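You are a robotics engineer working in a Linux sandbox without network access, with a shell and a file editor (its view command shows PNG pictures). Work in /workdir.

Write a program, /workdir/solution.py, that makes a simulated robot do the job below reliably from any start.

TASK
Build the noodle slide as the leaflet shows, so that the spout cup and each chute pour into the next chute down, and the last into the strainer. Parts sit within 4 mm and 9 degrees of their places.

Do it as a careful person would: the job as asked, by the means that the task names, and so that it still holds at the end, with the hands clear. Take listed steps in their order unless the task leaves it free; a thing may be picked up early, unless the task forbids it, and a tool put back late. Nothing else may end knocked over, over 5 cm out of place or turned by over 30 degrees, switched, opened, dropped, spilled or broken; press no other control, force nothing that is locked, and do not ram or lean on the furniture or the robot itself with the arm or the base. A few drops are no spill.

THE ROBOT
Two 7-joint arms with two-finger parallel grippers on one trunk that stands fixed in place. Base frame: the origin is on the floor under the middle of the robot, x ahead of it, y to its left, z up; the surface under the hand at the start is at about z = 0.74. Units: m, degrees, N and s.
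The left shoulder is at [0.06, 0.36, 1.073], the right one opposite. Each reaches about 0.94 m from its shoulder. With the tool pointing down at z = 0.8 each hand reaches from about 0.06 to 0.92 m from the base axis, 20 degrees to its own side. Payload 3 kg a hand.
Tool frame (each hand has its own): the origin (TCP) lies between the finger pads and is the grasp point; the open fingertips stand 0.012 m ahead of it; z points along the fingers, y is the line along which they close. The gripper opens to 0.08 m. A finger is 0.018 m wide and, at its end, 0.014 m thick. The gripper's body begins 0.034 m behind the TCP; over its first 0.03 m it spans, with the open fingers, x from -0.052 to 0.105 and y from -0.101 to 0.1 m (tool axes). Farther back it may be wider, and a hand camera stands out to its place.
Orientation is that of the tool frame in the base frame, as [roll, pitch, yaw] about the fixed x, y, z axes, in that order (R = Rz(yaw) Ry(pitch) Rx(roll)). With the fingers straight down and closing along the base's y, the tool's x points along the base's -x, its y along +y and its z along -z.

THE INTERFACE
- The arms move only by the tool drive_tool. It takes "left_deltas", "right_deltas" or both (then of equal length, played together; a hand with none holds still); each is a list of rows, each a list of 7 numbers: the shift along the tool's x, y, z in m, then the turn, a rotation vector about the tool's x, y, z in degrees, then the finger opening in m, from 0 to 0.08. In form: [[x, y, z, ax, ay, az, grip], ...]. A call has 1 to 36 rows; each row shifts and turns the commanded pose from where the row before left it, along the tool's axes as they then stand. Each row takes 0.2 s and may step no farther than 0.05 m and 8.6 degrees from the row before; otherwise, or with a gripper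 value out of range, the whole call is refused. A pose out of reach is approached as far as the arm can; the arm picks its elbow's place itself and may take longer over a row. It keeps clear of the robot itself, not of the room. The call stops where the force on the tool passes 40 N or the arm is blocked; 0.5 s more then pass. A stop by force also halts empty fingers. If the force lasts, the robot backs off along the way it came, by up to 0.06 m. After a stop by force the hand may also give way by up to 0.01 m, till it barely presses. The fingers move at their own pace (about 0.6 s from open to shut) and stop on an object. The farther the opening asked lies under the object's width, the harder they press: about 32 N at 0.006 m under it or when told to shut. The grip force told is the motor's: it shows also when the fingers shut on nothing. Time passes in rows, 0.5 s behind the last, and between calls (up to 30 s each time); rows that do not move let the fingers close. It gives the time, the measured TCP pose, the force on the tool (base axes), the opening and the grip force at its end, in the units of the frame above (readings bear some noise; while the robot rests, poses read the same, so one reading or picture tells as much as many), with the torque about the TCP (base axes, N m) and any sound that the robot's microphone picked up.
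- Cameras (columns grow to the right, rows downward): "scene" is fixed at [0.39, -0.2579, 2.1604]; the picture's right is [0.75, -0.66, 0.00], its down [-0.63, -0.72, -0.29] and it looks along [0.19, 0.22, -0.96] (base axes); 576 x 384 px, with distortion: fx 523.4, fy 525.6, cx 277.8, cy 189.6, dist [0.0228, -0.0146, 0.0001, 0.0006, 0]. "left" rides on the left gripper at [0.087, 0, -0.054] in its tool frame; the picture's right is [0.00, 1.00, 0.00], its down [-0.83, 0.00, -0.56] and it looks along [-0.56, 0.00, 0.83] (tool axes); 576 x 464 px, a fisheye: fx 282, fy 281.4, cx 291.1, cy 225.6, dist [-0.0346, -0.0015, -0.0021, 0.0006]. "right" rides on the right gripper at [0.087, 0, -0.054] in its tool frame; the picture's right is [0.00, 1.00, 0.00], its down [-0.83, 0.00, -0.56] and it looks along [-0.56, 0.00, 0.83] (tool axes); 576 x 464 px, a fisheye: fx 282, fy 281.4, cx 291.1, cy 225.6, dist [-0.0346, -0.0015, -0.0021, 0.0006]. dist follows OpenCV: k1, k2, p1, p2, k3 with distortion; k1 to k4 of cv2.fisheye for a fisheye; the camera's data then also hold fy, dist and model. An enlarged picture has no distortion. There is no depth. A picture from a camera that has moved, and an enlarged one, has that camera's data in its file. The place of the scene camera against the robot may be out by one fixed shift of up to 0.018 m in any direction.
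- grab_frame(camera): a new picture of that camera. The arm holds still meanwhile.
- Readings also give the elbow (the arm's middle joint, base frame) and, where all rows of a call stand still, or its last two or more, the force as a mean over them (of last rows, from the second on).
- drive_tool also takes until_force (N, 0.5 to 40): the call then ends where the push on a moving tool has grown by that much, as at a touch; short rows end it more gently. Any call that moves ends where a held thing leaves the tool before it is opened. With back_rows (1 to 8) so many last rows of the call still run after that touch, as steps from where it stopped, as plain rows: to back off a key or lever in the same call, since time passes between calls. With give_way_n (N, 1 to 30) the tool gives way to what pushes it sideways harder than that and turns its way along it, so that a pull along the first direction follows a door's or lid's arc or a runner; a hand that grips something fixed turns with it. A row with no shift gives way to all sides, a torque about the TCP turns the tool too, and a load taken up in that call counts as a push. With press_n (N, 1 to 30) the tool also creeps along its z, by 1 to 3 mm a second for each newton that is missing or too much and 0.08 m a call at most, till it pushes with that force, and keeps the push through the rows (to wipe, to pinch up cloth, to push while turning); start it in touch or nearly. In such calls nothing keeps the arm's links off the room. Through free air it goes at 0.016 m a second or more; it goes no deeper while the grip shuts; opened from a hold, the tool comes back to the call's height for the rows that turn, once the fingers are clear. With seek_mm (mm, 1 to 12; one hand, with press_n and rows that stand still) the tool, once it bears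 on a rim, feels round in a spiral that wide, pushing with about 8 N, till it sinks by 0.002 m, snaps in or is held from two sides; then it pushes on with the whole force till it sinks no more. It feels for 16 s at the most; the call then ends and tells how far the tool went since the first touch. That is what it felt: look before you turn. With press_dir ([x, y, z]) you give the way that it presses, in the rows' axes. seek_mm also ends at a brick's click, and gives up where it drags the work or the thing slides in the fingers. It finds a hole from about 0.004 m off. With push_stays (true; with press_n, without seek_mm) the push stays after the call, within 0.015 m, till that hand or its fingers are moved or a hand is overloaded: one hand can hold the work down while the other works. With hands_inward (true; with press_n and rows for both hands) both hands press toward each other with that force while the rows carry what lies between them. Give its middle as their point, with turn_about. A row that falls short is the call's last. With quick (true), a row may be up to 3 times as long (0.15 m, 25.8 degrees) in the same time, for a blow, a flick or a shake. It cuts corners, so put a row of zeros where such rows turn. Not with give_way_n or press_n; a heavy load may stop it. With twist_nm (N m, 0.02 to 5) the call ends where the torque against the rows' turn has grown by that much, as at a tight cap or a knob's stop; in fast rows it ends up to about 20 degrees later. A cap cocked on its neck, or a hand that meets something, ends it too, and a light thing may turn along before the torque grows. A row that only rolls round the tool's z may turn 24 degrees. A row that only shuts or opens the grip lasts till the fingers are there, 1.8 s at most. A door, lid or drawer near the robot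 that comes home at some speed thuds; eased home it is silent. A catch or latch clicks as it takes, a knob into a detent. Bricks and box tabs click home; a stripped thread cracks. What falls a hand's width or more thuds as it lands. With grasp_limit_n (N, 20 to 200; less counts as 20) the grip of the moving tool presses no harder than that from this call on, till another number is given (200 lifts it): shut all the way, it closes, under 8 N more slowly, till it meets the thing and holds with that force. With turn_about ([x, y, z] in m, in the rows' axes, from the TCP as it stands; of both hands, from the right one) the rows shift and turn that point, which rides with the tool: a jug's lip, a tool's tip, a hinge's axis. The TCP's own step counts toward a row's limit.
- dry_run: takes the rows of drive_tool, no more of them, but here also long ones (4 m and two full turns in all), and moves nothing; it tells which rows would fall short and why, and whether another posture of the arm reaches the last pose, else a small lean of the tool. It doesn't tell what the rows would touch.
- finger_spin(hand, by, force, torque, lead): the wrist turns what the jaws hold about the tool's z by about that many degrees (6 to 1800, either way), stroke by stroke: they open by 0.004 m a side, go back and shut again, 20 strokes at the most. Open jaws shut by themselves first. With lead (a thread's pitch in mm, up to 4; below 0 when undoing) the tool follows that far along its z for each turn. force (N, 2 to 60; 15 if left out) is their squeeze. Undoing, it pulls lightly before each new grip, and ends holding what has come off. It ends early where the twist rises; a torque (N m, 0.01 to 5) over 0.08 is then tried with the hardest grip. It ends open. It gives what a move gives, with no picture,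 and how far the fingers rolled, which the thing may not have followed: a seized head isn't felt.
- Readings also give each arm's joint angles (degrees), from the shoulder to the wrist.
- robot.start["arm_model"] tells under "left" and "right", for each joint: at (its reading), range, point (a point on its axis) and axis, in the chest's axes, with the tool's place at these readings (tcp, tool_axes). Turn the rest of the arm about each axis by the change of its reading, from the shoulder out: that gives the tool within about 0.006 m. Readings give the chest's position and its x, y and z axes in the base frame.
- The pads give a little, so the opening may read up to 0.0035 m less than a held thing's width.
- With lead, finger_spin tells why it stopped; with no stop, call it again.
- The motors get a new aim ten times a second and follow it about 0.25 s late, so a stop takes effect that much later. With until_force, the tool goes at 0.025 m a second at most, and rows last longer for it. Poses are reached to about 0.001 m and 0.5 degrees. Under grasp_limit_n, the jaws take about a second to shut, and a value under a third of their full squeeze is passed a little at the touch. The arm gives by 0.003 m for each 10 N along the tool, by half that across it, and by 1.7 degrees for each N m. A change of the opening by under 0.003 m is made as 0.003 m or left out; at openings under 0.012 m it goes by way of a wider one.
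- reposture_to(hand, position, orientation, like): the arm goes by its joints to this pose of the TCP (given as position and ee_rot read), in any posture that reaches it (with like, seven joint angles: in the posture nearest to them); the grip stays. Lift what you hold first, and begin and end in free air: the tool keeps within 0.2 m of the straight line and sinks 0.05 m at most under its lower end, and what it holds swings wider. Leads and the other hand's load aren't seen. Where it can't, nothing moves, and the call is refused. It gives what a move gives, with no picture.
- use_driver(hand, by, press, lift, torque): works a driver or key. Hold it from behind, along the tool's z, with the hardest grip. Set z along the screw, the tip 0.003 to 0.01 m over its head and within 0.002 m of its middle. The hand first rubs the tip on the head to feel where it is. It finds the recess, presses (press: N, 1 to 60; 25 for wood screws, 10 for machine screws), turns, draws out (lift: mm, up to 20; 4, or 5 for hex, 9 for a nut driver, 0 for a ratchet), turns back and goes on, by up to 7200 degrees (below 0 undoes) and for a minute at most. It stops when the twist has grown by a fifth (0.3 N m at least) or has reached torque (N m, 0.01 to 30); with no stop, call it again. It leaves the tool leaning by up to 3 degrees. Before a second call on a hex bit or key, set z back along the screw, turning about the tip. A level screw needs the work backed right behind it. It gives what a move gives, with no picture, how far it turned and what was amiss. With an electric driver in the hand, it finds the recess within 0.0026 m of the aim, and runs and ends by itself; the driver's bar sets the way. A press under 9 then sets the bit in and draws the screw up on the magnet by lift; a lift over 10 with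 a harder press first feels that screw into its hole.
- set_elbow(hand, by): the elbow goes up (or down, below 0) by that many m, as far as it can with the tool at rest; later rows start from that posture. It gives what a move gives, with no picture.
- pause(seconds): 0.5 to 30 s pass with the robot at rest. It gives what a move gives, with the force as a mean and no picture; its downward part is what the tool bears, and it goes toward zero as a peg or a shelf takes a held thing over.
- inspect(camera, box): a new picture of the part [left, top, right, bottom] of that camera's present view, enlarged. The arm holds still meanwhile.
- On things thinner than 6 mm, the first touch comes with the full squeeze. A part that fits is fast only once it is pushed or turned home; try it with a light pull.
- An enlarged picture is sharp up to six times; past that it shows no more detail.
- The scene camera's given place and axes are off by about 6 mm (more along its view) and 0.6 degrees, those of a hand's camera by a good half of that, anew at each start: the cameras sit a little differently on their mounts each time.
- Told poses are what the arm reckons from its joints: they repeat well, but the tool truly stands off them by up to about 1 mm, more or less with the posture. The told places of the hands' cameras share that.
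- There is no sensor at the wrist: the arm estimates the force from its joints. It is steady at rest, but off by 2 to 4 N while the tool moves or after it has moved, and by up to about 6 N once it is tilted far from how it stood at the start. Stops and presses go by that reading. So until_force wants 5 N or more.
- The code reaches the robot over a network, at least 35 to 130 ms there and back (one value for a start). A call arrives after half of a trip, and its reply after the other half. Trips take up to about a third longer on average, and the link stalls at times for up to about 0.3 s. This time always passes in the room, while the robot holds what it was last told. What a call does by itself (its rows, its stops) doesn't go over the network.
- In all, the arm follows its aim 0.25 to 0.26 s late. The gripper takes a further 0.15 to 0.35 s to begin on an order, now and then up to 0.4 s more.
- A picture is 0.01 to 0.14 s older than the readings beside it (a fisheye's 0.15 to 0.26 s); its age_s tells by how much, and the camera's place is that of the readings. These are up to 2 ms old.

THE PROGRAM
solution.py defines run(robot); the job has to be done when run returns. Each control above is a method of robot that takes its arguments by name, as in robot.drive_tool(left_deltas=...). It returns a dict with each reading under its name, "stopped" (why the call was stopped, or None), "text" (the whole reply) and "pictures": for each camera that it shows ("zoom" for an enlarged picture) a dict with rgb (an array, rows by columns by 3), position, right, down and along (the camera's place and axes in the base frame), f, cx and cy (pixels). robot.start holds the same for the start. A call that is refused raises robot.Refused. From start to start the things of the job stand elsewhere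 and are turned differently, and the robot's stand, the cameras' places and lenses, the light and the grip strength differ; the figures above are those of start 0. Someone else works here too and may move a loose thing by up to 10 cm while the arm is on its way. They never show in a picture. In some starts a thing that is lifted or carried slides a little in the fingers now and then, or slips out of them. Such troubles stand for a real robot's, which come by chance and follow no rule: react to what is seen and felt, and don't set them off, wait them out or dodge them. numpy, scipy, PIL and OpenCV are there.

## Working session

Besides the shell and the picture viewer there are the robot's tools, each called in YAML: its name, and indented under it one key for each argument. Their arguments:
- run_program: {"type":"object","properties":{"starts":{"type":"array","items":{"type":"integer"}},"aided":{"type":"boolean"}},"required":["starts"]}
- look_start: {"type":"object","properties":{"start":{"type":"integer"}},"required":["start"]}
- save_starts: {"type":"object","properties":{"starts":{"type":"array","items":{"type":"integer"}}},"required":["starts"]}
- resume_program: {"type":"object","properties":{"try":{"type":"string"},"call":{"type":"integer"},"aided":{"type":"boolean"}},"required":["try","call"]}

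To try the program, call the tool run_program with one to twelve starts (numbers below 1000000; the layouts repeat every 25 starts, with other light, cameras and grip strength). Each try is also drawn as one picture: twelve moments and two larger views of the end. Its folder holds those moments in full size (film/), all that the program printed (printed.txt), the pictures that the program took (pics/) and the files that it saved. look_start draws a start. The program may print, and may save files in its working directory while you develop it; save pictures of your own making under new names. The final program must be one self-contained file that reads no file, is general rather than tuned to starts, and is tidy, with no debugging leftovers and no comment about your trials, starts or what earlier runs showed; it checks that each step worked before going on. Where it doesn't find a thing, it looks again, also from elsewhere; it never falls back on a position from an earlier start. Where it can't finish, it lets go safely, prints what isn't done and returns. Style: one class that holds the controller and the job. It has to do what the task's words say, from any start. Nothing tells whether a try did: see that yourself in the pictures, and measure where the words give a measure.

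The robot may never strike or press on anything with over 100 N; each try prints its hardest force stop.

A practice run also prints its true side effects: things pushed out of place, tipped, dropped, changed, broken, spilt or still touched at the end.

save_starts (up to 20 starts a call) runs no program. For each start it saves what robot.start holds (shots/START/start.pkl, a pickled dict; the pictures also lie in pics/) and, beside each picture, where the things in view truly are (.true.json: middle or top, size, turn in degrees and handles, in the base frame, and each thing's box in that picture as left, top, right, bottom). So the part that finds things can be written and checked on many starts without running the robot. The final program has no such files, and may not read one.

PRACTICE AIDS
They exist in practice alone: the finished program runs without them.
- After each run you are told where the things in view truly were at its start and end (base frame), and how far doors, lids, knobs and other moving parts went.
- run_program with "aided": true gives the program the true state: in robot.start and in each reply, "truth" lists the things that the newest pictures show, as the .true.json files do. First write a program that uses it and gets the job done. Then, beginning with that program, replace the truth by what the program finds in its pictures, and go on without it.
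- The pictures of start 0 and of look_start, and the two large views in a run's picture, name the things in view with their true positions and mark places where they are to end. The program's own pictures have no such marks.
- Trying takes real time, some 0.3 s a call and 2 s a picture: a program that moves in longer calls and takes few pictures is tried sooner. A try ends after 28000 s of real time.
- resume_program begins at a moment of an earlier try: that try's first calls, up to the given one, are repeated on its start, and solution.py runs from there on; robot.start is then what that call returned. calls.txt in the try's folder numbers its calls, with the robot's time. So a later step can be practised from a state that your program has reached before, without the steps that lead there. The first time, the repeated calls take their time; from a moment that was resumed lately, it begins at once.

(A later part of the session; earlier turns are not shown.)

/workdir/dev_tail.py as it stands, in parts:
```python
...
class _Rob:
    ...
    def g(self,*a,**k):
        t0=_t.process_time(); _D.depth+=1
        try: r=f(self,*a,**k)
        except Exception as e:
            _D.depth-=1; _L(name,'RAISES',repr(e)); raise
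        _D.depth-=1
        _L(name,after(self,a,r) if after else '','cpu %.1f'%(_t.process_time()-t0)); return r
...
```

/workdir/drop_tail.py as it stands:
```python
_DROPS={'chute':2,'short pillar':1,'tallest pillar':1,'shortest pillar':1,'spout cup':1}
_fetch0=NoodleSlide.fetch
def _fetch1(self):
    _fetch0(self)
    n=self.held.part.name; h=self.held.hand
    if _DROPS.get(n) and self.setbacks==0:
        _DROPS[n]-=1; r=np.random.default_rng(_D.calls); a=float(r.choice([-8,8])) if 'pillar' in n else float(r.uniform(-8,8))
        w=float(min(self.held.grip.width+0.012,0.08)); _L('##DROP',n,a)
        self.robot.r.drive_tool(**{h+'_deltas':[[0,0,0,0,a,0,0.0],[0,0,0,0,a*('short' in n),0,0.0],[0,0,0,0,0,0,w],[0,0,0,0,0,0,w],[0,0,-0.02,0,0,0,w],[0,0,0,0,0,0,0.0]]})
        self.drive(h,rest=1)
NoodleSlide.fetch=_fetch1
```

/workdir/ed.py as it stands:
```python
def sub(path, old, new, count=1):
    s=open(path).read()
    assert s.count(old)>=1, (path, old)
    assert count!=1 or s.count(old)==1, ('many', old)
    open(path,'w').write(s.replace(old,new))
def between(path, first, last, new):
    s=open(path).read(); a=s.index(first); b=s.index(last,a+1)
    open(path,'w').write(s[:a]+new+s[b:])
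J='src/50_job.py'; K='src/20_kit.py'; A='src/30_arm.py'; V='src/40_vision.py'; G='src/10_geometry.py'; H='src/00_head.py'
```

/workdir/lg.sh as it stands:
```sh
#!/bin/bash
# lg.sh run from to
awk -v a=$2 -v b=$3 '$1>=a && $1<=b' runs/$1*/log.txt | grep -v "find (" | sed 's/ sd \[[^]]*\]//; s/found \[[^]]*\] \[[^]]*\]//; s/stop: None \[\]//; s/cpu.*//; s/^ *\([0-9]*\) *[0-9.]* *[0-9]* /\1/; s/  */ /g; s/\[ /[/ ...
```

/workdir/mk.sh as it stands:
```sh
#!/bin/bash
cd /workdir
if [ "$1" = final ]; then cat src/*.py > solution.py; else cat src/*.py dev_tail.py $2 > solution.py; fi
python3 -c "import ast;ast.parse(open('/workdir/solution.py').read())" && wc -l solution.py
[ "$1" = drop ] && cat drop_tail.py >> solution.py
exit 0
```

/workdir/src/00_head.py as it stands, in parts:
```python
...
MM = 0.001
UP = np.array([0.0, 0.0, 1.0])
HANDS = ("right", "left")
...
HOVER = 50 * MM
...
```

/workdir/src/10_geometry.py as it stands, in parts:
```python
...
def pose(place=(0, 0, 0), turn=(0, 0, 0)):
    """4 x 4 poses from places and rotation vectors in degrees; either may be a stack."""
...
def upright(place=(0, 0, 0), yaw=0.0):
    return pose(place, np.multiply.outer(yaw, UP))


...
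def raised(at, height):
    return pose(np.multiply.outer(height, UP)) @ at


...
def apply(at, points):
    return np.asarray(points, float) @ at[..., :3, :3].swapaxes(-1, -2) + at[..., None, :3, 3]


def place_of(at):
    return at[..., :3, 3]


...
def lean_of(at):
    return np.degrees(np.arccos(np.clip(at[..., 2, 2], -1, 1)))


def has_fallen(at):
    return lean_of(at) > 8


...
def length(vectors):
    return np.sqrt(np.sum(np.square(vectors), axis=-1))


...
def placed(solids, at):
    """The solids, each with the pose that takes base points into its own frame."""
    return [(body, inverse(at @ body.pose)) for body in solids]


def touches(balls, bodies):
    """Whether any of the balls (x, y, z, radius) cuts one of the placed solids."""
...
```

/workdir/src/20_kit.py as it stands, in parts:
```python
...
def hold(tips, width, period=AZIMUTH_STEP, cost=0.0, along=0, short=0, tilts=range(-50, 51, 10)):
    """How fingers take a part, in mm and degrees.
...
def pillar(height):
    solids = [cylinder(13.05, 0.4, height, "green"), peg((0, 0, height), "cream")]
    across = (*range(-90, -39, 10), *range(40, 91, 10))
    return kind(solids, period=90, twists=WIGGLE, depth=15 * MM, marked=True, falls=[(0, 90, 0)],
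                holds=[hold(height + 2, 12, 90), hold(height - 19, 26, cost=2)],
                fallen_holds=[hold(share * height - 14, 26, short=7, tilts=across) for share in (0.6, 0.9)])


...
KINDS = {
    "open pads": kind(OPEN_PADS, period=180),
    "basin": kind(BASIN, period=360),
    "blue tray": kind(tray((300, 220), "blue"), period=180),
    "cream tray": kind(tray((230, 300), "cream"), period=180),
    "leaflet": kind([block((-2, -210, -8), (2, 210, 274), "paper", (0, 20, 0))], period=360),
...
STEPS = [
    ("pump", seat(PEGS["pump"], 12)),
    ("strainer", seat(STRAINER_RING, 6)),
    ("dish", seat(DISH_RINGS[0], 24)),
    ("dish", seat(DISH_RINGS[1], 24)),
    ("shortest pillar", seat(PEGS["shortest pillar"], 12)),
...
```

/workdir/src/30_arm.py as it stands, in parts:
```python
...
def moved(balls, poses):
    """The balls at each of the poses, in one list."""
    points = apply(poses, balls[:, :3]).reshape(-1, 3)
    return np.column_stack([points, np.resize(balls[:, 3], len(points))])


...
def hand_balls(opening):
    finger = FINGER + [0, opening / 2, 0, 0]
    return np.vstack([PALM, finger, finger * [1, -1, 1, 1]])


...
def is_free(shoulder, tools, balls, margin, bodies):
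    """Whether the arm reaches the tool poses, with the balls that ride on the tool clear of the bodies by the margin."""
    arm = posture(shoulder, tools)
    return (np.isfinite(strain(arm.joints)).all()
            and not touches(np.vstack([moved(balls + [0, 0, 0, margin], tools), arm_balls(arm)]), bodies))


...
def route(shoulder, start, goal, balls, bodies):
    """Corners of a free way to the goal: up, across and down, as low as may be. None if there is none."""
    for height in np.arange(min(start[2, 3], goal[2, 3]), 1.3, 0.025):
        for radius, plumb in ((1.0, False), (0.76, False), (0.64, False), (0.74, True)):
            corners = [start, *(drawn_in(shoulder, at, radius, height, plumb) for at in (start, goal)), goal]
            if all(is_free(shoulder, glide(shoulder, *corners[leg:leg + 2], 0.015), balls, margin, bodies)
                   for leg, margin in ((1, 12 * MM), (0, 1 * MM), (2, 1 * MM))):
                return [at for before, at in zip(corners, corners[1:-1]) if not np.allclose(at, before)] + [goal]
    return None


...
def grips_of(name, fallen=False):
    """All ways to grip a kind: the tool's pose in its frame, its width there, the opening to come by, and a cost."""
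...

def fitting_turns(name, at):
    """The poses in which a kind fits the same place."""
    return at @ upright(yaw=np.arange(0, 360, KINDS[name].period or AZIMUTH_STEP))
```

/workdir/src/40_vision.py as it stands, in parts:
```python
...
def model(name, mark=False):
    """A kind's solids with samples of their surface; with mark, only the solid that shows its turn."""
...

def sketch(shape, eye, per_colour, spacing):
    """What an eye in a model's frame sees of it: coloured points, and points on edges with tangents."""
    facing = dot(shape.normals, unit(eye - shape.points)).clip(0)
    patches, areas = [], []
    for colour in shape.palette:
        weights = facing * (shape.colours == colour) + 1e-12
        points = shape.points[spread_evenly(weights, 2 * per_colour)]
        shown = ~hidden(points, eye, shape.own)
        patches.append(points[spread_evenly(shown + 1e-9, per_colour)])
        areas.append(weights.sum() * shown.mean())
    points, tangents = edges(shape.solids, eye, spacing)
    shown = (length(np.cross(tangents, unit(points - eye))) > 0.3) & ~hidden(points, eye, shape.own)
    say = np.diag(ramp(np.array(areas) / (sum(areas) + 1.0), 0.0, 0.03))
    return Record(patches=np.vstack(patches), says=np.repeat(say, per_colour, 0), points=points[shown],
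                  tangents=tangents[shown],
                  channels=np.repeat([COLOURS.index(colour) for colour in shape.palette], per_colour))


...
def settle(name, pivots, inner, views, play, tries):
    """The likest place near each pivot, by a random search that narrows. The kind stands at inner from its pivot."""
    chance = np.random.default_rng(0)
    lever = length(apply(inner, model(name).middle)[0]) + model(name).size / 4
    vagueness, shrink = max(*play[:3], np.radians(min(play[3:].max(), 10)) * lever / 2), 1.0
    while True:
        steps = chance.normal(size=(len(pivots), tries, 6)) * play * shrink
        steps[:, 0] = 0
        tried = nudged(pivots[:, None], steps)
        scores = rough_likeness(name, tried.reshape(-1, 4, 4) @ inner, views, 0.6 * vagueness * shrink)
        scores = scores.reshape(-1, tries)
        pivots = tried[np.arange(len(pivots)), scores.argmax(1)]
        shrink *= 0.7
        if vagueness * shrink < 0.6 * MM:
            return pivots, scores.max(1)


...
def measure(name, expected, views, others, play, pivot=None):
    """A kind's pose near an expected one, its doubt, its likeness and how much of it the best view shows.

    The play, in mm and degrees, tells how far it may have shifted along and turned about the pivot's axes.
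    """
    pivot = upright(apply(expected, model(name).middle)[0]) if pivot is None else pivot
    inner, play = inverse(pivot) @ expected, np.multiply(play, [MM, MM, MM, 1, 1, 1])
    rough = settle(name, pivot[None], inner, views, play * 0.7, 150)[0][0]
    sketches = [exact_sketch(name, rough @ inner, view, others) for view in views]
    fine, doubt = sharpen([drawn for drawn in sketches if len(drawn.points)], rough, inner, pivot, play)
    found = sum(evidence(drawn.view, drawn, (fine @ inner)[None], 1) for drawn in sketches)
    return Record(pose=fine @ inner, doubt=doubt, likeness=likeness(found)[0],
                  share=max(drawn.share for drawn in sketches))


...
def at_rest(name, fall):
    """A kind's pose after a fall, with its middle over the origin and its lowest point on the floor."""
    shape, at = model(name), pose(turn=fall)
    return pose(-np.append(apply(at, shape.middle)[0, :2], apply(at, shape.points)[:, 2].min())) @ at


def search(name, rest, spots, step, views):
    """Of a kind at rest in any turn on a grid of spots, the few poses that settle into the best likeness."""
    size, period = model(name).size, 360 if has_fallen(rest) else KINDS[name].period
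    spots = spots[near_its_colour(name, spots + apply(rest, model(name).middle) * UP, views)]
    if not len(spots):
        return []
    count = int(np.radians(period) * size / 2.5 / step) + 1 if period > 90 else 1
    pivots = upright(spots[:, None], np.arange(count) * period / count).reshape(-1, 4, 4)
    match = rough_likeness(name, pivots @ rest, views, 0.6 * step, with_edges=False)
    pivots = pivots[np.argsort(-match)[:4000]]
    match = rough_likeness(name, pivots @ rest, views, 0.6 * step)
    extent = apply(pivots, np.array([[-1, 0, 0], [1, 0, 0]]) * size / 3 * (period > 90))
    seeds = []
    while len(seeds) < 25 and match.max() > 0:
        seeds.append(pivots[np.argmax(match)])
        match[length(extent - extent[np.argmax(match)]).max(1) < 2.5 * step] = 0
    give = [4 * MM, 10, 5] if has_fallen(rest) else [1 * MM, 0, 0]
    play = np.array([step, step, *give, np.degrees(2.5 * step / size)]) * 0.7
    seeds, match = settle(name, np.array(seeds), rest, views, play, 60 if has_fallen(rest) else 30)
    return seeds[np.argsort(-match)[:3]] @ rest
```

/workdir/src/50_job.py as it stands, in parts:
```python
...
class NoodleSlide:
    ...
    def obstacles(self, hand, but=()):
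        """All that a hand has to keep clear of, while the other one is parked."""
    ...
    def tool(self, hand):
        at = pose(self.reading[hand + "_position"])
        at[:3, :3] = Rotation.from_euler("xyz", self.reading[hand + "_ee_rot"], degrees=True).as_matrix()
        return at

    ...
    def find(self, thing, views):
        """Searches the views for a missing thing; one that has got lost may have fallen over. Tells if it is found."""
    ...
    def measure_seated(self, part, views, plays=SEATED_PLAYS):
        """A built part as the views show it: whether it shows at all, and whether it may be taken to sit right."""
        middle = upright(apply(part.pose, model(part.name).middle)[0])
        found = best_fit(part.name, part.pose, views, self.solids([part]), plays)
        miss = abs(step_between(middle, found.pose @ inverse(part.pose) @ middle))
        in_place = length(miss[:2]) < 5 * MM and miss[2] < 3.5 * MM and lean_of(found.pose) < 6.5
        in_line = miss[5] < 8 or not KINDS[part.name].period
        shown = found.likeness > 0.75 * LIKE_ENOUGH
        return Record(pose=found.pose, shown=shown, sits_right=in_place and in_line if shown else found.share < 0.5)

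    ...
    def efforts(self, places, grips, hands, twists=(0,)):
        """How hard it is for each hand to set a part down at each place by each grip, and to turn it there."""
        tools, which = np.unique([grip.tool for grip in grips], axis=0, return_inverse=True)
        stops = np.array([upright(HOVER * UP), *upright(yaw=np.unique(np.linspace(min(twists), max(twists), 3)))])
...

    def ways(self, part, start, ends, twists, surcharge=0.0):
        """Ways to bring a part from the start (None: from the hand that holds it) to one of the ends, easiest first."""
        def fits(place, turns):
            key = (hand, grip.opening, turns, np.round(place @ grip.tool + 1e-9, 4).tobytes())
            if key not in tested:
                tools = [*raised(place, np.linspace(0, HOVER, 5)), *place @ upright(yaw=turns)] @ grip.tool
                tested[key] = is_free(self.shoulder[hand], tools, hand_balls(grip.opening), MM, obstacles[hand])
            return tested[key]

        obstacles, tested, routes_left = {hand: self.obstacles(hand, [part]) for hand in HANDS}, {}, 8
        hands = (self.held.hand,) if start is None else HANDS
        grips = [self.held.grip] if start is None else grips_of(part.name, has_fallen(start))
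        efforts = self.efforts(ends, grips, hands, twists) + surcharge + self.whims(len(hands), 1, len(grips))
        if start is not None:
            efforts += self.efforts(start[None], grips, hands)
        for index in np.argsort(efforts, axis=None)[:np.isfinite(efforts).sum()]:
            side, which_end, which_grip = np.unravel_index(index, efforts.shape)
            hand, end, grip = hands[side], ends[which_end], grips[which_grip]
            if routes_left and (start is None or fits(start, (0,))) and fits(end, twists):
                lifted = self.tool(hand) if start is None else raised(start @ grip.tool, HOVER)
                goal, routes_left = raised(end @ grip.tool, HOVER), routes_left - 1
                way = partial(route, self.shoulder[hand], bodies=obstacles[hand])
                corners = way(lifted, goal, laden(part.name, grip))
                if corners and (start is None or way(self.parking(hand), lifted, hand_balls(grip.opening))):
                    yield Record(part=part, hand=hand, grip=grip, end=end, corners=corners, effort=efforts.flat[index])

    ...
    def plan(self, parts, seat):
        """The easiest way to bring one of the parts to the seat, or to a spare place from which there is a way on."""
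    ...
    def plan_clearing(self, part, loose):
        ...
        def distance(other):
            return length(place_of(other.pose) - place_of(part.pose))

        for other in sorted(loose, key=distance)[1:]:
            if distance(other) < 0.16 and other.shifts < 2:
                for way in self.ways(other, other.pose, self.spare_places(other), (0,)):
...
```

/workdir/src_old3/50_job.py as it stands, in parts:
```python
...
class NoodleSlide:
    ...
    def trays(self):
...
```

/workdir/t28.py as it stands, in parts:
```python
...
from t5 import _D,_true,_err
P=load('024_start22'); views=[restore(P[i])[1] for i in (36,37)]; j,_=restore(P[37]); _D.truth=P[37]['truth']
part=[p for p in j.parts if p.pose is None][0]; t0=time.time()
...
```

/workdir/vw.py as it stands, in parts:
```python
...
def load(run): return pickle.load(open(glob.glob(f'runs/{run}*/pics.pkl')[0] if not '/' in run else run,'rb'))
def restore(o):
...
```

```bash
cd /workdir && cat > e3.py <<'E'
from ed import *
sub(A,'''If there is none."""''','''X''') if 0 else None
sub(A,'''    for height in np.arange(min(start[2, 3]''','''    leaving = 1 * MM if is_free(shoulder, start[None], balls, 2 * MM, bodies) else -1.5 * MM
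    for height in np.arange(min(start[2, 3]''')
sub(A,'(0, 1 * MM), (2, 1 * MM)','(0, leaving), (2, 1 * MM)')
E
python3 e3.py && cat > t29.py <<'E'
from t5 import *
from t5 import _D,_true,_err
import vw
for run in ('22','105','13'):
    P=load('025_start'+run); k=0
    for o in P:
        st=pickle.loads(o['state'])
        if not any(t.name=='short pillar' and t.pose is not None and has_fallen(t.pose) for t in st['things']): continue
        if not st['held'] and o is not P[-1]: continue
        j,v=restore(o); j.setbacks=0
        if j.held: j.held.part.pose=None
        j.held=None; part=[p for p in j.parts if p.name=='short pillar'][0]; t0=time.time()
        w=j.plan([part],STEPS[6][1]); print(run,[t.name for t in j.parts if t.pose is None],place_of(part.pose),part.pose[:3,2],w and (w.hand,round(w.effort,1),round((180-lean_of(w.grip.tool))*np.sign(-w.grip.tool[2,0])),w.grip.tool[2,3].round(3),place_of(w.end)),round(time.time()-t0))
        if not w:
            G=grips_of(part.name,True); e=j.efforts(part.pose[None],G,('left',))[0,0]; ob=j.obstacles('left',[part])
            ok=[g for g,x in zip(G,e) if np.isfinite(x) and is_free(j.shoulder['left'],raised(part.pose,np.linspace(0,HOVER,5))@g.tool,hand_balls(g.opening),MM,ob)]
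            print('   finite',np.isfinite(e).sum(),'free',sorted({(round((180-lean_of(g.tool))*np.sign(-g.tool[2,0])),float(g.tool[2,3].round(3))) for g in ok}))
E
python3 t29.py
```

```text
22 ['tall pillar'] [0.65 0.32 0.76] [ 0.99 -0.12  0.02] ('left', np.float64(12.6), -90, np.float64(0.071), array([0.59, 0.11, 0.74])) 2
22 ['tallest pillar'] [0.65 0.32 0.76] [ 0.99 -0.12  0.02] ('left', np.float64(12.6), -90, np.float64(0.071), array([0.59, 0.11, 0.74])) 2
22 ['tallest pillar'] [0.65 0.32 0.76] [ 0.99 -0.12  0.02] ('left', np.float64(12.6), -90, np.float64(0.071), array([0.59, 0.11, 0.74])) 2
22 ['tallest pillar'] [0.65 0.32 0.76] [ 0.99 -0.12  0.02] ('left', np.float64(12.6), -90, np.float64(0.071), array([0.59, 0.11, 0.74])) 2
22 ['tallest pillar'] [0.65 0.32 0.76] [ 0.99 -0.12  0.02] ('left', np.float64(12.6), -90, np.float64(0.071), array([0.59, 0.11, 0.74])) 2
22 ['tallest pillar'] [0.65 0.32 0.76] [ 0.99 -0.12  0.02] ('left', np.float64(12.6), -90, np.float64(0.071), array([0.59, 0.11, 0.74])) 2
22 ['tallest pillar'] [0.65 0.32 0.76] [ 0.99 -0.12  0.02] ('left', np.float64(12.6), -90, np.float64(0.071), array([0.59, 0.11, 0.74])) 2
22 ['tallest pillar'] [0.65 0.32 0.76] [ 0.99 -0.12  0.02] ('left', np.float64(12.6), -90, np.float64(0.071), array([0.59, 0.11, 0.74])) 2
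22 ['tallest pillar'] [0.65 0.32 0.76] [ 0.99 -0.12  0.02] ('left', np.float64(12.6), -90, np.float64(0.071), array([0.59, 0.11, 0.74])) 2
22 ['tallest pillar'] [0.65 0.32 0.76] [ 0.99 -0.12  0.02] ('left', np.float64(12.6), -90, np.float64(0.071), array([0.59, 0.11, 0.74])) 2
22 ['tallest pillar'] [0.65 0.32 0.76] [ 0.99 -0.12  0.02] ('left', np.float64(12.6), -90, np.float64(0.071), array([0.59, 0.11, 0.74])) 2
22 ['tallest pillar'] [0.65 0.32 0.76] [ 0.99 -0.12  0.02] ('left', np.float64(12.6), -90, np.float64(0.071), array([0.59, 0.11, 0.74])) 2
22 ['tallest pillar'] [0.65 0.32 0.76] [ 0.99 -0.12  0.02] ('left', np.float64(12.6), -90, np.float64(0.071), array([0.59, 0.11, 0.74])) 2
22 ['tallest pillar'] [0.65 0.32 0.76] [ 0.99 -0.12  0.02] ('left', np.float64(12.6), -90, np.float64(0.071), array([0.59, 0.11, 0.74])) 2
22 ['tallest pillar'] [0.65 0.32 0.76] [ 0.99 -0.12  0.02] ('left', np.float64(12.6), -90, np.float64(0.071), array([0.59, 0.11, 0.74])) 2
22 ['tallest pillar'] [0.65 0.32 0.76] [ 0.99 -0.12  0.02] ('left', np.float64(12.6), -90, np.float64(0.071), array([0.59, 0.11, 0.74])) 2
22 ['tallest pillar'] [0.65 0.32 0.76] [ 0.99 -0.12  0.02] ('left', np.float64(12.6), -90, np.float64(0.071), array([0.59, 0.11, 0.74])) 2
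22 ['tallest pillar'] [0.65 0.32 0.76] [ 0.99 -0.12  0.02] ('left', np.float64(12.6), -90, np.float64(0.071), array([0.59, 0.11, 0.74])) 2
22 ['tallest pillar'] [0.65 0.32 0.76] [ 0.99 -0.12  0.02] ('left', np.float64(12.6), -90, np.float64(0.071), array([0.59, 0.11, 0.74])) 2
22 ['tallest pillar'] [0.65 0.32 0.76] [ 0.99 -0.12  0.02] ('left', np.float64(12.6), -90, np.float64(0.071), array([0.59, 0.11, 0.74])) 2
22 ['tallest pillar'] [0.65 0.32 0.76] [ 0.99 -0.12  0.02] ('left', np.float64(12.6), -90, np.float64(0.071), array([0.59, 0.11, 0.74])) 2
22 ['tallest pillar'] [0.65 0.32 0.76] [ 0.99 -0.12  0.02] ('left', np.float64(12.6), -90, np.float64(0.071), array([0.59, 0.11, 0.74])) 2
22 ['tallest pillar'] [0.65 0.32 0.76] [ 0.99 -0.12  0.02] ('left', np.float64(12.6), -90, np.float64(0.071), array([0.59, 0.11, 0.74])) 2
22 ['tallest pillar'] [0.65 0.32 0.76] [ 0.99 -0.12  0.02] ('left', np.float64(12.6), -90, np.float64(0.071), array([0.59, 0.11, 0.74])) 2
22 ['tallest pillar'] [0.65 0.32 0.76] [ 0.99 -0.12  0.02] ('left', np.float64(12.6), -90, np.float64(0.071), array([0.59, 0.11, 0.74])) 2
22 ['tallest pillar'] [0.65 0.32 0.76] [ 0.99 -0.12  0.02] ('left', np.float64(12.6), -90, np.float64(0.071), array([0.59, 0.11, 0.74])) 2
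22 ['tallest pillar'] [0.65 0.32 0.76] [ 0.99 -0.12  0.02] ('left', np.float64(12.6), -90, np.float64(0.071), array([0.59, 0.11, 0.74])) 2
22 ['tallest pillar'] [0.65 0.32 0.76] [ 0.99 -0.12  0.02] ('left', np.float64(12.6), -90, np.float64(0.071), array([0.59, 0.11, 0.74])) 2
22 ['tallest pillar'] [0.65 0.32 0.76] [ 0.99 -0.12  0.02] ('left', np.float64(12.6), -90, np.float64(0.071), array([0.59, 0.11, 0.74])) 2
22 ['tallest pillar'] [0.65 0.32 0.76] [ 0.99 -0.12  0.02] ('left', np.float64(12.6), -90, np.float64(0.071), array([0.59, 0.11, 0.74])) 2
22 ['tallest pillar'] [0.65 0.32 0.76] [ 0.99 -0.12  0.02] ('left', np.float64(12.6), -90, np.float64(0.071), array([0.59, 0.11, 0.74])) 2
22 ['tallest pillar'] [0.65 0.32 0.76] [ 0.99 -0.12  0.02] ('left', np.float64(12.6), -90, np.float64(0.071), array([0.59, 0.11, 0.74])) 2
22 ['tallest pillar'] [0.65 0.32 0.76] [ 0.99 -0.12  0.02] ('left', np.float64(12.6), -90, np.float64(0.071), array([0.59, 0.11, 0.74])) 2
22 ['tallest pillar'] [0.65 0.32 0.76] [ 0.99 -0.12  0.02] ('left', np.float64(12.6), -90, np.float64(0.071), array([0.59, 0.11, 0.74])) 2
22 ['tallest pillar'] [0.65 0.32 0.76] [ 0.99 -0.12  0.02] ('left', np.float64(12.6), -90, np.float64(0.071), array([0.59, 0.11, 0.74])) 2
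22 ['tallest pillar'] [0.65 0.32 0.76] [ 0.99 -0.12  0.02] ('left', np.float64(12.6), -90, np.float64(0.071), array([0.59, 0.11, 0.74])) 2
22 ['tallest pillar'] [0.65 0.32 0.76] [ 0.99 -0.12  0.02] ('left', np.float64(12.6), -90, np.float64(0.071), array([0.59, 0.11, 0.74])) 2
22 ['tallest pillar'] [0.65 0.32 0.76] [ 0.99 -0.12  0.02] ('left', np.float64(12.6), -90, np.float64(0.071), array([0.59, 0.11, 0.74])) 2
22 ['tallest pillar'] [0.65 0.32 0.76] [ 0.99 -0.12  0.02] ('left', np.float64(12.6), -90, np.float64(0.071), array([0.59, 0.11, 0.74])) 2
22 ['tallest pillar'] [0.65 0.32 0.76] [ 0.99 -0.12  0.02] ('left', np.float64(12.6), -90, np.float64(0.071), array([0.59, 0.11, 0.74])) 2
22 ['tallest pillar'] [0.65 0.32 0.76] [ 0.99 -0.12  0.02] ('left', np.float64(12.6), -90, np.float64(0.071), array([0.59, 0.11, 0.74])) 2
22 ['tallest pillar'] [0.65 0.32 0.76] [ 0.99 -0.12  0.02] ('left', np.float64(12.6), -90, np.float64(0.071), array([0.59, 0.11, 0.74])) 2
22 ['tallest pillar'] [0.65 0.32 0.76] [ 0.99 -0.12  0.02] ('left', np.float64(12.6), -90, np.float64(0.071), array([0.59, 0.11, 0.74])) 2
22 ['tallest pillar'] [0.65 0.32 0.76] [ 0.99 -0.12  0.02] ('left', np.float64(12.6), -90, np.float64(0.071), array([0.59, 0.11, 0.74])) 2
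22 ['tallest pillar'] [0.65 0.32 0.76] [ 0.99 -0.12  0.02] ('left', np.float64(12.6), -90, np.float64(0.071), array([0.59, 0.11, 0.74])) 2
22 ['tallest pillar'] [0.65 0.32 0.76] [ 0.99 -0.12  0.02] ('left', np.float64(12.6), -90, np.float64(0.071), array([0.59, 0.11, 0.74])) 2
22 ['tallest pillar'] [0.65 0.32 0.76] [ 0.99 -0.12  0.02] ('left', np.float64(12.6), -90, np.float64(0.071), array([0.59, 0.11, 0.74])) 2
105 ['chute'] [0.74 0.33 0.76] [-1.   -0.01  0.  ] None 3
   finite 594 free []
105 ['tall pillar'] [0.74 0.33 0.76] [-1.   -0.01  0.  ] None 3
   finite 594 free []
105 ['tall pillar'] [0.74 0.33 0.76] [-1.   -0.01  0.  ] None 3
   finite 594 free []
105 ['tall pillar'] [0.74 0.33 0.76] [-1.   -0.01  0.  ] None 3
   finite 594 free []
105 ['chute'] [0.74 0.33 0.76] [-1.   -0.01  0.  ] None 3
   finite 594 free []
13 ['tall pillar'] [0.64 0.33 0.76] [1.   0.02 0.  ] None 2
   finite 182 free []
13 ['tallest pillar'] [0.64 0.33 0.76] [1.   0.02 0.  ] None 2
   finite 182 free []
13 ['tallest pillar'] [0.64 0.33 0.76] [1.   0.02 0.  ] None 2
   finite 182 free []
13 ['chute'] [0.64 0.33 0.76] [1.   0.02 0.  ] None 2
   finite 182 free []
13 ['chute'] [0.64 0.33 0.76] [1.   0.02 0.  ] None 2
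   finite 182 free []
```

```bash
cd /workdir && cat > e4.py <<'E'
from ed import *
sub(K,'''[hold(share * height - 14, 26, short=7, tilts=across) for share in (0.6, 0.9)])''','''[hold(share * height - 14, 26, 5, short / 2, short=short, tilts=across)
                              for share in (0.6, 0.9) for short in (6, 11)])''')
sub(K,"across = (*range(-90, -39, 10), *range(40, 91, 10))","across = (-90, -75, -60, -45, 45, 60, 75, 90)")
sub(J,'''        hands = (self.held.hand,) if start is None else HANDS
        grips = [self.held.grip] if start is None else grips_of(part.name, has_fallen(start))
''','''        hands, grips = ((self.held.hand,), [self.held.grip]) if start is None else (HANDS, grips_at(part.name, start))
''')
sub(A,'''def fitting_turns(''','''def grips_at(name, at):
    """The grips that come from above and close nearly level, for a kind at this pose."""
    grips = grips_of(name, has_fallen(at))
    _, slopes, sinks = (at @ [grip.tool for grip in grips])[:, 2, :3].T
    level = abs(slopes) <= abs(slopes).min() + 0.1
    return [grip for grip, fit in zip(grips, level & (sinks < 0)) if fit]


def fitting_turns(''')
E
python3 e4.py && cat > t29.py <<'E'
from t5 import *
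for run in ('22','105','13'):
    P=load('025_start'+run); seen=set()
    for o in P:
        st=pickle.loads(o['state'])
        if not any(t.name=='short pillar' and t.pose is not None and has_fallen(t.pose) for t in st['things']): continue
        if not st['held'] or id in seen or st['held'].part.name in seen: continue
        seen.add(st['held'].part.name)
        j,v=restore(o); j.setbacks=0
        if j.held: j.held.part.pose=None
        j.held=None; part=[p for p in j.parts if p.name=='short pillar'][0]; t0=time.time()
        w=j.plan([part],STEPS[6][1]); print(run,[t.name for t in j.parts if t.pose is None],len(grips_at(part.name,part.pose)),w and (w.hand,round(w.effort,1),round((180-lean_of(w.grip.tool))*np.sign(-w.grip.tool[2,0])),w.grip.tool[2,3].round(3),w.grip.cost,place_of(w.end)),round(time.time()-t0))
P=load('024_start22'); views=[restore(P[i])[1] for i in (36,37)]; j,_=restore(P[37]); part=[p for p in j.parts if p.pose is None][0]; j.find(part,views)
w=j.plan([part],STEPS[7][1]); print(w.final,w.hand,w.effort,place_of(w.end))
E
python3 t29.py
```

```text
22 ['tall pillar'] 256 ('left', np.float64(15.2), -75, np.float64(0.051), 8.277777777777779, array([0.59, 0.11, 0.74])) 2
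22 ['tallest pillar'] 256 ('left', np.float64(15.2), -75, np.float64(0.051), 8.277777777777779, array([0.59, 0.11, 0.74])) 2
105 ['chute'] 256 None 1
105 ['tall pillar'] 256 None 1
13 ['tall pillar'] 256 None 1
13 ['tallest pillar'] 256 None 3
13 ['chute'] 256 ('left', np.float64(14.7), -75, np.float64(0.076), 8.277777777777779, array([0.58, 0.24, 0.74])) 1Traceback (most recent call last):
  File "/workdir/t29.py", line 14, in <module>
    w=j.plan([part],STEPS[7][1]); print(w.final,w.hand,w.effort,place_of(w.end))
                                        ^^^^^^^
AttributeError: 'NoneType' object has no attribute 'final'
```

```bash
cd /workdir && cat > t29.py <<'E'
from t5 import *
from collections import Counter
def why(j,part):
    G=grips_at(part.name,part.pose); C=Counter()
    for hand in HANDS:
      e=j.efforts(part.pose[None],G,(hand,))[0,0]
      for g,x in zip(G,e):
        if not np.isfinite(x): continue
        T=raised(part.pose,np.linspace(0,HOVER,5))@g.tool; B=moved(hand_balls(g.opening)+[0,0,0,MM],T)
        hit=tuple(th.name for th in j.things if th is not part and th.pose is not None and touches(B,placed(KINDS[th.name].solids,th.pose)))
        if not hit: hit=('free' if is_free(j.shoulder[hand],T,hand_balls(g.opening),MM,j.obstacles(hand,[part])) else 'other',hand,round((180-lean_of(g.tool))*np.sign(-g.tool[2,0])))
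        C[hit]+=1
    print(C)
P=load('025_start105'); j,v=restore(P[-1]); j.setbacks=0; part=[p for p in j.parts if p.name=='short pillar'][0]
if j.held: j.held.part.pose=None; j.held=None
print(place_of(part.pose)*1000,place_of(j.trays[1].pose)*1000); why(j,part)
P=load('024_start22'); views=[restore(P[i])[1] for i in (36,37)]; j,_=restore(P[37]); part=[p for p in j.parts if p.pose is None][0]; j.find(part,views); why(j,part)
for p in j.parts:
    if p.name=='chute' and p is not part and p.seat is None: p.pose=None
why(j,part); w=j.plan([part],STEPS[7][1]); print(w and (w.final,w.hand,w.effort,place_of(w.end)))
E
python3 t29.py
```

```text
[738.66 327.76 757.27] [659.9  214.47 739.17]
Counter({('tallest pillar', 'tall pillar'): 10, ('tall pillar',): 10, ('tallest pillar',): 10, ('other', 'left', 90): 10, ('cream tray', 'tallest pillar', 'tall pillar'): 6, ('cream tray', 'tall pillar'): 6, ('cream tray', 'tallest pillar'): 6, ('cream tray',): 6})
Counter({('chute',): 246, ('cream tray', 'chute'): 4, ('other', 'right', -50): 1, ('other', 'right', -40): 1})
Counter({('free', 'left', -10): 28, ('free', 'left', 0): 28, ('free', 'left', 10): 28, ('free', 'left', -20): 24, ('free', 'left', 20): 20, ('free', 'left', 30): 14, ('free', 'right', -30): 10, ('free', 'right', 30): 10, ('free', 'right', -50): 8, ('free', 'right', -40): 8, ('free', 'right', 40): 8, ('free', 'right', -20): 8, ('free', 'right', 20): 8, ('other', 'right', -50): 6, ('other', 'right', -40): 6, ('other', 'right', 40): 6, ('other', 'right', 50): 6, ('free', 'left', -30): 6, ('free', 'right', 50): 4, ('other', 'right', -30): 4, ('other', 'right', 30): 4, ('cream tray',): 4, ('free', 'right', -10): 2, ('free', 'right', 10): 2})
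(False, 'left', np.float64(5.017098864848228), array([0.62, 0.14, 0.74]))
```

```bash
cd /workdir && cat > e5.py <<'E'
from ed import *
sub(J,'''            return length(place_of(other.pose) - place_of(part.pose))

        for other in sorted(loose, key=distance)[1:]:
            if distance(other) < 0.16 and''','''            return length((middle_of(other.name, other.pose) - middle_of(part.name, part.pose))[:2])

        for other in sorted(loose, key=distance)[1:]:
            if distance(other) < 0.18 and''')
sub(V,'''def sketch(shape''','''def middle_of(name, at):
    return apply(at, model(name).middle)[0]


def sketch(shape''')
sub(V,'upright(apply(expected, model(name).middle)[0])','upright(middle_of(name, expected))')
sub(V,'length(apply(inner, model(name).middle)[0])','length(middle_of(name, inner))')
sub(V,'spots + apply(rest, model(name).middle) * UP','spots + middle_of(name, rest) * UP')
sub(V,'''    shape, at = model(name), pose(turn=fall)
    return pose(-np.append(apply(at, shape.middle)[0, :2], apply(at, shape.points)[:, 2].min())) @ at''','''    at = pose(turn=fall)
    return pose(-np.append(middle_of(name, at)[:2], apply(at, model(name).points)[:, 2].min())) @ at''')
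sub(J,'upright(apply(part.pose, model(part.name).middle)[0])','upright(middle_of(part.name, part.pose))')
sub('drop_tail.py',"{'chute':2,'short pillar':1,'tallest pillar':1,'shortest pillar':1,'spout cup':1}","{'chute':1,'short pillar':1,'tallest pillar':1,'spout cup':1}")
sub('drop_tail.py',"else float(r.uniform(-8,8))","else float(r.choice([-8,8]))")
sub('drop_tail.py',"a*('short' in n)","a*('short' in n or 'chute' in n)")
E
python3 e5.py && ./mk.sh drop
```

```text
1748 solution.py
```

run_program:
  starts: [22,105,13,2]
  aided: true

```text
start 22: the program ran to its end; ended at 437 s after 196 calls; force stops 0; side effects: none; picture: runs/026_start22/film.png
truly, at the start (base frame, m): noodle basin middle [0.757, -0.119, 0.756], turned -91.0 degrees; shortest pillar middle [0.732, 0.322, 0.769], turned 1.0 degrees; short pillar middle [0.676, 0.321, 0.793], turned 1.0 degrees; tall pillar middle [0.62, 0.32, 0.818], turned 1.0 degrees; tallest pillar middle [0.564, 0.318, 0.836], turned 1.0 degrees; bamboo chute middle [0.652, 0.099, 0.77], turned 1.0 degrees; bamboo chute middle [0.65, 0.175, 0.77], turned 1.0 degrees; bamboo chute middle [0.67, 0.24, 0.77], turned -179.0 degrees; spout cup middle [0.817, -0.349, 0.775], turned -41.0 degrees; spout cup lid middle [0.698, -0.443, 0.756], turned -93.0 degrees; water pump middle [0.819, -0.453, 0.771], turned 19.0 degrees; noodle strainer middle [0.71, -0.372, 0.764], turned 176.0 degrees; relish dish middle [0.619, -0.32, 0.757], turned 121.0 degrees; relish dish middle [0.582, -0.485, 0.757], turned -76.0 degrees; blue tray middle [0.712, -0.417, 0.747], turned -94.0 degrees; cream tray middle [0.651, 0.205, 0.747], turned 1.0 degrees
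truly, at the end (base frame, m): noodle basin middle [0.634, -0.118, 0.756], turned -91.0 degrees; shortest pillar middle [0.559, -0.155, 0.777], turned -91.0 degrees; short pillar middle [0.694, 0.339, 0.757], turned 88.0 degrees; tall pillar middle [0.695, 0.098, 0.818], turned 24.0 degrees; tallest pillar middle [0.644, 0.108, 0.836], turned -167.0 degrees; bamboo chute middle [0.558, -0.157, 0.813], turned 89.0 degrees; bamboo chute middle [0.614, -0.454, 0.77], turned 122.0 degrees; bamboo chute middle [0.658, 0.264, 0.77], turned -152.0 degrees; spout cup middle [0.817, -0.349, 0.775], turned -41.0 degrees; spout cup lid middle [0.698, -0.443, 0.756], turned -93.0 degrees; water pump middle [0.64, -0.008, 0.78], turned -2.0 degrees; noodle strainer middle [0.572, -0.058, 0.766], turned -9.0 degrees; relish dish middle [0.63, -0.143, 0.777], turned 59.0 degrees; relish dish middle [0.647, -0.081, 0.777], turned -110.0 degrees; blue tray middle [0.712, -0.417, 0.747], turned -94.0 degrees; cream tray middle [0.651, 0.205, 0.747], turned 1.0 degrees
Trouble: the chute slipped out of the fingers.
Trouble: the short pillar slipped out of the fingers.
Trouble: the grip has to be planned anew.
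Trouble: there is no way to bring the short pillar to its seat.
Not done: short pillar, chute, tall pillar, chute, tallest pillar, spout cup, lid
VERDICT ['short pillar 550mm -1/90', 'chute 109mm -90/0', 'tall pillar 222mm 25/0']

start 105: the program ran to its end; ended at 490 s after 219 calls; force stops 0; side effects: none; picture: runs/026_start105/film.png
truly, at the start (base frame, m): noodle basin middle [0.737, -0.113, 0.756], turned -94.0 degrees; shortest pillar middle [0.741, 0.33, 0.769], turned 0.0 degrees; short pillar middle [0.685, 0.33, 0.793], turned 0.0 degrees; tall pillar middle [0.629, 0.33, 0.818], turned 0.0 degrees; tallest pillar middle [0.573, 0.33, 0.836], turned 0.0 degrees; bamboo chute middle [0.656, 0.109, 0.77], turned 0.0 degrees; bamboo chute middle [0.656, 0.185, 0.77], turned 0.0 degrees; bamboo chute middle [0.689, 0.273, 0.77], turned 5.0 degrees; spout cup middle [0.833, -0.367, 0.775], turned -33.0 degrees; spout cup lid middle [0.69, -0.475, 0.756], turned 180.0 degrees; water pump middle [0.774, -0.486, 0.771], turned -156.0 degrees; noodle strainer middle [0.72, -0.395, 0.764], turned -90.0 degrees; relish dish middle [0.633, -0.399, 0.757], turned -15.0 degrees; relish dish middle [0.595, -0.465, 0.757], turned 180.0 degrees; cream tray middle [0.657, 0.215, 0.747], turned 0.0 degrees; blue tray middle [0.695, -0.42, 0.747], turned -90.0 degrees
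truly, at the end (base frame, m): noodle basin middle [0.648, -0.114, 0.756], turned -94.0 degrees; short pillar middle [0.682, 0.302, 0.757], turned -65.0 degrees; tall pillar middle [0.727, 0.26, 0.818], turned -112.0 degrees; tallest pillar middle [0.588, 0.323, 0.836], turned 82.0 degrees; bamboo chute middle [0.571, -0.149, 0.813], turned 86.0 degrees; bamboo chute middle [0.616, -0.395, 0.77], turned -109.0 degrees; bamboo chute middle [0.609, 0.104, 0.77], turned -7.0 degrees; spout cup middle [0.833, -0.367, 0.775], turned -33.0 degrees; spout cup lid middle [0.69, -0.475, 0.756], turned 180.0 degrees; water pump middle [0.66, -0.004, 0.78], turned 176.0 degrees; noodle strainer middle [0.589, -0.052, 0.766], turned -136.0 degrees; relish dish middle [0.663, -0.077, 0.777], turned 88.0 degrees; relish dish middle [0.643, -0.14, 0.777], turned 76.0 degrees; blue tray middle [0.695, -0.42, 0.747], turned -90.0 degrees; cream tray middle [0.657, 0.215, 0.747], turned 0.0 degrees; yellow t-shirt middle [0.885, -0.658, 0.772], its own corners (two of the hem, then the upper outer ends) [[0.879, -0.579, 0.741], [0.888, -0.652, 0.741], [0.786, -0.707, 0.741], [0.961, -0.604, 0.741]], the middle of its top edge [0.861, -0.742, 0.745], 20% lying open
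Trouble: the chute slipped out of the fingers.
Trouble: the short pillar slipped out of the fingers.
Trouble: the grip has to be planned anew.
Trouble: there is no way to bring the short pillar to its seat.
Not done: short pillar, chute, tall pillar, chute, tallest pillar, spout cup, lid
VERDICT ['short pillar 507mm 29/90', 'chute 109mm -90/0', 'tall pillar 384mm -18/0']

start 13: the program ran to its end; ended at 451 s after 196 calls; force stops 0; side effects: none; picture: runs/026_start13/film.png
truly, at the start (base frame, m): noodle basin middle [0.743, -0.119, 0.756], turned -93.0 degrees; shortest pillar middle [0.722, 0.326, 0.769], turned 0.0 degrees; short pillar middle [0.666, 0.327, 0.793], turned 0.0 degrees; tall pillar middle [0.61, 0.327, 0.818], turned 0.0 degrees; tallest pillar middle [0.554, 0.327, 0.836], turned 0.0 degrees; bamboo chute middle [0.594, 0.121, 0.771], turned -178.0 degrees; bamboo chute middle [0.636, 0.182, 0.77], turned 0.0 degrees; bamboo chute middle [0.636, 0.258, 0.77], turned 0.0 degrees; spout cup middle [0.81, -0.367, 0.775], turned -165.0 degrees; spout cup lid middle [0.662, -0.49, 0.756], turned -69.0 degrees; water pump middle [0.887, -0.514, 0.768], turned -61.0 degrees; noodle strainer middle [0.69, -0.375, 0.764], turned 180.0 degrees; relish dish middle [0.586, -0.397, 0.757], turned 73.0 degrees; relish dish middle [0.609, -0.331, 0.757], turned -2.0 degrees; cream tray middle [0.637, 0.212, 0.747], turned 0.0 degrees; blue tray middle [0.695, -0.42, 0.747], turned -90.0 degrees
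truly, at the end (base frame, m): noodle basin middle [0.624, -0.121, 0.756], turned -93.0 degrees; shortest pillar middle [0.547, -0.154, 0.777], turned -94.0 degrees; short pillar middle [0.686, 0.337, 0.757], turned -87.0 degrees; tall pillar middle [0.68, 0.11, 0.818], turned 0.0 degrees; tallest pillar middle [0.567, 0.123, 0.836], turned 72.0 degrees; bamboo chute middle [0.547, -0.156, 0.813], turned 86.0 degrees; bamboo chute middle [0.69, 0.171, 0.77], turned -163.0 degrees; bamboo chute middle [0.653, 0.269, 0.77], turned -7.0 degrees; spout cup middle [0.81, -0.367, 0.775], turned -165.0 degrees; spout cup lid middle [0.662, -0.49, 0.756], turned -69.0 degrees; water pump middle [0.635, -0.011, 0.78], turned 84.0 degrees; noodle strainer middle [0.563, -0.06, 0.766], turned -77.0 degrees; relish dish middle [0.619, -0.146, 0.777], turned -37.0 degrees; relish dish middle [0.638, -0.083, 0.777], turned -69.0 degrees; blue tray middle [0.695, -0.42, 0.747], turned -90.0 degrees; yellow t-shirt middle [0.885, -0.658, 0.772], its own corners (two of the hem, then the upper outer ends) [[0.879, -0.579, 0.741], [0.888, -0.652, 0.741], [0.786, -0.707, 0.741], [0.961, -0.604, 0.741]], the middle of its top edge [0.861, -0.742, 0.745], 20% lying open
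Trouble: the chute slipped out of the fingers.
Trouble: the short pillar slipped out of the fingers.
Trouble: there is no way to bring the short pillar to its seat.
Not done: short pillar, chute, tall pillar, chute, tallest pillar, spout cup, lid
VERDICT ['short pillar 551mm 6/90', 'chute 110mm -91/0', 'tall pillar 240mm 3/0']

start 2: the program ran to its end; ended at 1286 s after 532 calls; force stops 0; side effects: none; picture: runs/026_start2/film.png
truly, at the start (base frame, m): noodle basin middle [0.767, 0.012, 0.756], turned -87.0 degrees; shortest pillar middle [0.73, 0.473, 0.769], turned 3.0 degrees; short pillar middle [0.674, 0.471, 0.793], turned 3.0 degrees; tall pillar middle [0.618, 0.468, 0.818], turned 3.0 degrees; tallest pillar middle [0.562, 0.466, 0.836], turned 3.0 degrees; bamboo chute middle [0.654, 0.249, 0.77], turned 3.0 degrees; bamboo chute middle [0.651, 0.324, 0.77], turned 3.0 degrees; bamboo chute middle [0.647, 0.4, 0.77], turned 3.0 degrees; spout cup middle [0.819, -0.221, 0.775], turned -52.0 degrees; spout cup lid middle [0.726, -0.326, 0.756], turned 91.0 degrees; water pump middle [0.816, -0.342, 0.771], turned -56.0 degrees; noodle strainer middle [0.65, -0.212, 0.764], turned -27.0 degrees; relish dish middle [0.567, -0.231, 0.757], turned 93.0 degrees; relish dish middle [0.616, -0.322, 0.757], turned -177.0 degrees; cream tray middle [0.651, 0.355, 0.747], turned 3.0 degrees; blue tray middle [0.695, -0.27, 0.747], turned -90.0 degrees
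truly, at the end (base frame, m): noodle basin middle [0.635, 0.012, 0.756], turned -88.0 degrees; shortest pillar middle [0.561, -0.029, 0.777], turned -87.0 degrees; short pillar middle [0.646, -0.077, 0.801], turned -88.0 degrees; tall pillar middle [0.7, 0.01, 0.826], turned -88.0 degrees; tallest pillar middle [0.696, 0.12, 0.845], turned -88.0 degrees; bamboo chute middle [0.561, -0.031, 0.813], turned 93.0 degrees; bamboo chute middle [0.647, -0.078, 0.862], turned -178.0 degrees; bamboo chute middle [0.7, 0.011, 0.911], turned -88.0 degrees; spout cup middle [0.715, -0.198, 0.767], turned 124.0 degrees; spout cup lid middle [0.726, -0.326, 0.756], turned 91.0 degrees; water pump middle [0.634, 0.122, 0.779], turned 1.0 degrees; noodle strainer middle [0.568, 0.068, 0.766], turned -17.0 degrees; relish dish middle [0.631, -0.013, 0.777], turned 0.0 degrees; relish dish middle [0.645, 0.051, 0.777], turned -164.0 degrees; blue tray middle [0.695, -0.27, 0.747], turned -90.0 degrees; cream tray middle [0.651, 0.354, 0.747], turned 3.0 degrees
Trouble: the chute slipped out of the fingers.
Trouble: the short pillar slipped out of the fingers.
Trouble: the tallest pillar slipped out of the fingers.
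Trouble: the spout cup slipped out of the fingers.
Trouble: the spout cup isn't to be seen.
Not done: spout cup, lid
VERDICT ['spout cup 382mm -148/90', 'lid 504mm 0/0']
```

```bash
cd /workdir && for s in 22 2; do echo == $s; ./lg.sh 026_start$s 0 900 140 | grep -E "DROP|MOVED|SLID|RAISES|plan_clearing|put_aside|final=False|look_for" | uniq -f1 | head -24; done; cat > t29.py <<'E'
from t5 import *
from collections import Counter
def why(j,part):
    G=grips_at(part.name,part.pose); C=Counter()
    for hand in HANDS:
      e=j.efforts(part.pose[None],G,(hand,))[0,0]
      for g,x in zip(G,e):
        if not np.isfinite(x): continue
        T=raised(part.pose,np.linspace(0,HOVER,5))@g.tool; B=moved(hand_balls(g.opening)+[0,0,0,MM],T)
        hit=tuple(th.name for th in j.things if th is not part and th.pose is not None and touches(B,placed(KINDS[th.name].solids,th.pose)))
        if not hit: hit=('free' if is_free(j.shoulder[hand],T,hand_balls(g.opening),MM,j.obstacles(hand,[part])) else 'other',hand,round((180-lean_of(g.tool))*np.sign(-g.tool[2,0])))
        C[hit]+=1
    print(C)
if __name__=='__main__':
  for r in ('22','105','13'):
    P=load('026_start'+r); j,v=restore(P[-1]); j.setbacks=0; part=[p for p in j.parts if p.name=='short pillar'][0]
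    if j.held: j.held.part.pose=None; j.held=None
    print(place_of(part.pose)*1000,part.pose[:3,2],place_of(j.trays[1].pose)*1000); why(j,part)
E
python3 t29.py
```

```text
== 22
25 !!MOVED noodle basin [-123. 1. 0.] to [0.634, -0.118, 0.756] yaw -91.0 -91.0 tilt 0 foot 0.74 [('right', [0.68, -0.5679, 1.1198]), ('left
48 !!MOVED water pump [1. 0. -5.] to [0.64, -0.008, 0.78] yaw -5.0 -2.0 tilt 0 foot 0.752 [('right', [0.6411, -0.0092, 0.8465]), ('left', [0
103 ##DROP chute 8.0
104 !!SLID bamboo chute [-3.7 -0.9 71.8] tilt 0 z 0.744
109 look_for chute 
125 ##DROP short pillar -8.0
126 !!MOVED short pillar [18. 18. -84.] to [0.694, 0.339, 0.757] yaw 2.0 88.0 tilt 90 foot 0.742 [('right', [0.68, -0.5678, 1.1196]), ('left
126 !!MOVED tall pillar [-11. -4. 0.] to [0.609, 0.316, 0.818] yaw 1.0 -7.0 tilt 0 foot 0.744 [('right', [0.68, -0.5678, 1.1196]), ('left', 
132 look_for short pillar 
132 plan_clearing tall pillar 
135 fetch RAISES ('the grip has to be planned anew')
135 plan_clearing tall pillar 
137 fetch RAISES ('the grip has to be planned anew')
137 plan_clearing tall pillar 
139 fetch RAISES ('the grip has to be planned anew')
139 plan_clearing tall pillar 
147 !!SLID tall pillar [-0.9 -0.2 3.1] tilt 0 z 0.76
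150 put_aside 
150 plan_clearing chute 
160 put_aside 
160 plan_clearing chute 
170 put_aside 
170 plan_clearing tallest pillar 
180 put_aside 
== 2
25 !!MOVED noodle basin [-132. -1. 0.] to [0.635, 0.012, 0.756] yaw -87.0 -88.0 tilt 0 foot 0.74 [('right', [0.5264, 0.0074, 0.7731]), ('lef
110 ##DROP chute 8.0
111 !!SLID bamboo chute [-6.9 -0.5 71.4] tilt 0 z 0.744
116 look_for chute 
135 fetch RAISES ('the short pillar slipped out of the fingers')
139 look_for short pillar 
191 ##DROP tallest pillar -8.0
192 !!SLID tallest pillar [-5.4 -1.2 72.6] tilt 0 z 0.744
198 look_for tallest pillar 
216 ##DROP spout cup 8.0
217 !!MOVED spout cup [-104. 24. -58.] to [0.715, -0.198, 0.767] yaw -52.0 124.0 tilt 90 foot 0.728 [('right', [0.8115, -0.2115, 0.8699]), (
235 look_for RAISES ("the spout cup isn't to be seen")
527 put_aside 
25 !!MOVED noodle basin [-123. 1. 0.] to [0.634, -0.118, 0.756] yaw -91.0 -91.0 tilt 0 foot 0.74 [('right', [0.68, -0.5679, 1.1198]), ('left
48 !!MOVED water pump [1. 0. -5.] to [0.64, -0.008, 0.78] yaw -5.0 -2.0 tilt 0 foot 0.752 [('right', [0.6411, -0.0092, 0.8465]), ('left', [0
103 ##DROP chute 8.0
104 !!SLID bamboo chute [-3.7 -0.9 71.8] tilt 0 z 0.744
109 look_for chute 
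125 ##DROP short pillar -8.0
126 !!MOVED short pillar [18. 18. -84.] to [0.694, 0.339, 0.757] yaw 2.0 88.0 tilt 90 foot 0.742 [('right', [0.68, -0.5678, 1.1196]), ('left
126 !!MOVED tall pillar [-11. -4. 0.] to [0.609, 0.316, 0.818] yaw 1.0 -7.0 tilt 0 foot 0.744 [('right', [0.68, -0.5678, 1.1196]), ('left', 
132 look_for short pillar 
132 plan_clearing tall pillar 
135 fetch RAISES ('the grip has to be planned anew')
[744.34 336.64 759.26] [-1.    0.04 -0.01] [654.58 204.65 738.94]
Counter({('chute',): 37, ('cream tray', 'chute'): 11})
[653.19 289.81 759.91] [ 0.9   0.39 -0.2 ] [659.62 214.52 738.06]
Counter({('cream tray', 'tall pillar'): 56, ('tall pillar',): 16, ('cream tray',): 4})
[639.14 334.89 755.95] [1.   0.06 0.01] [636.79 211.03 741.03]
Counter({('cream tray',): 90, ('cream tray', 'chute'): 30})
```

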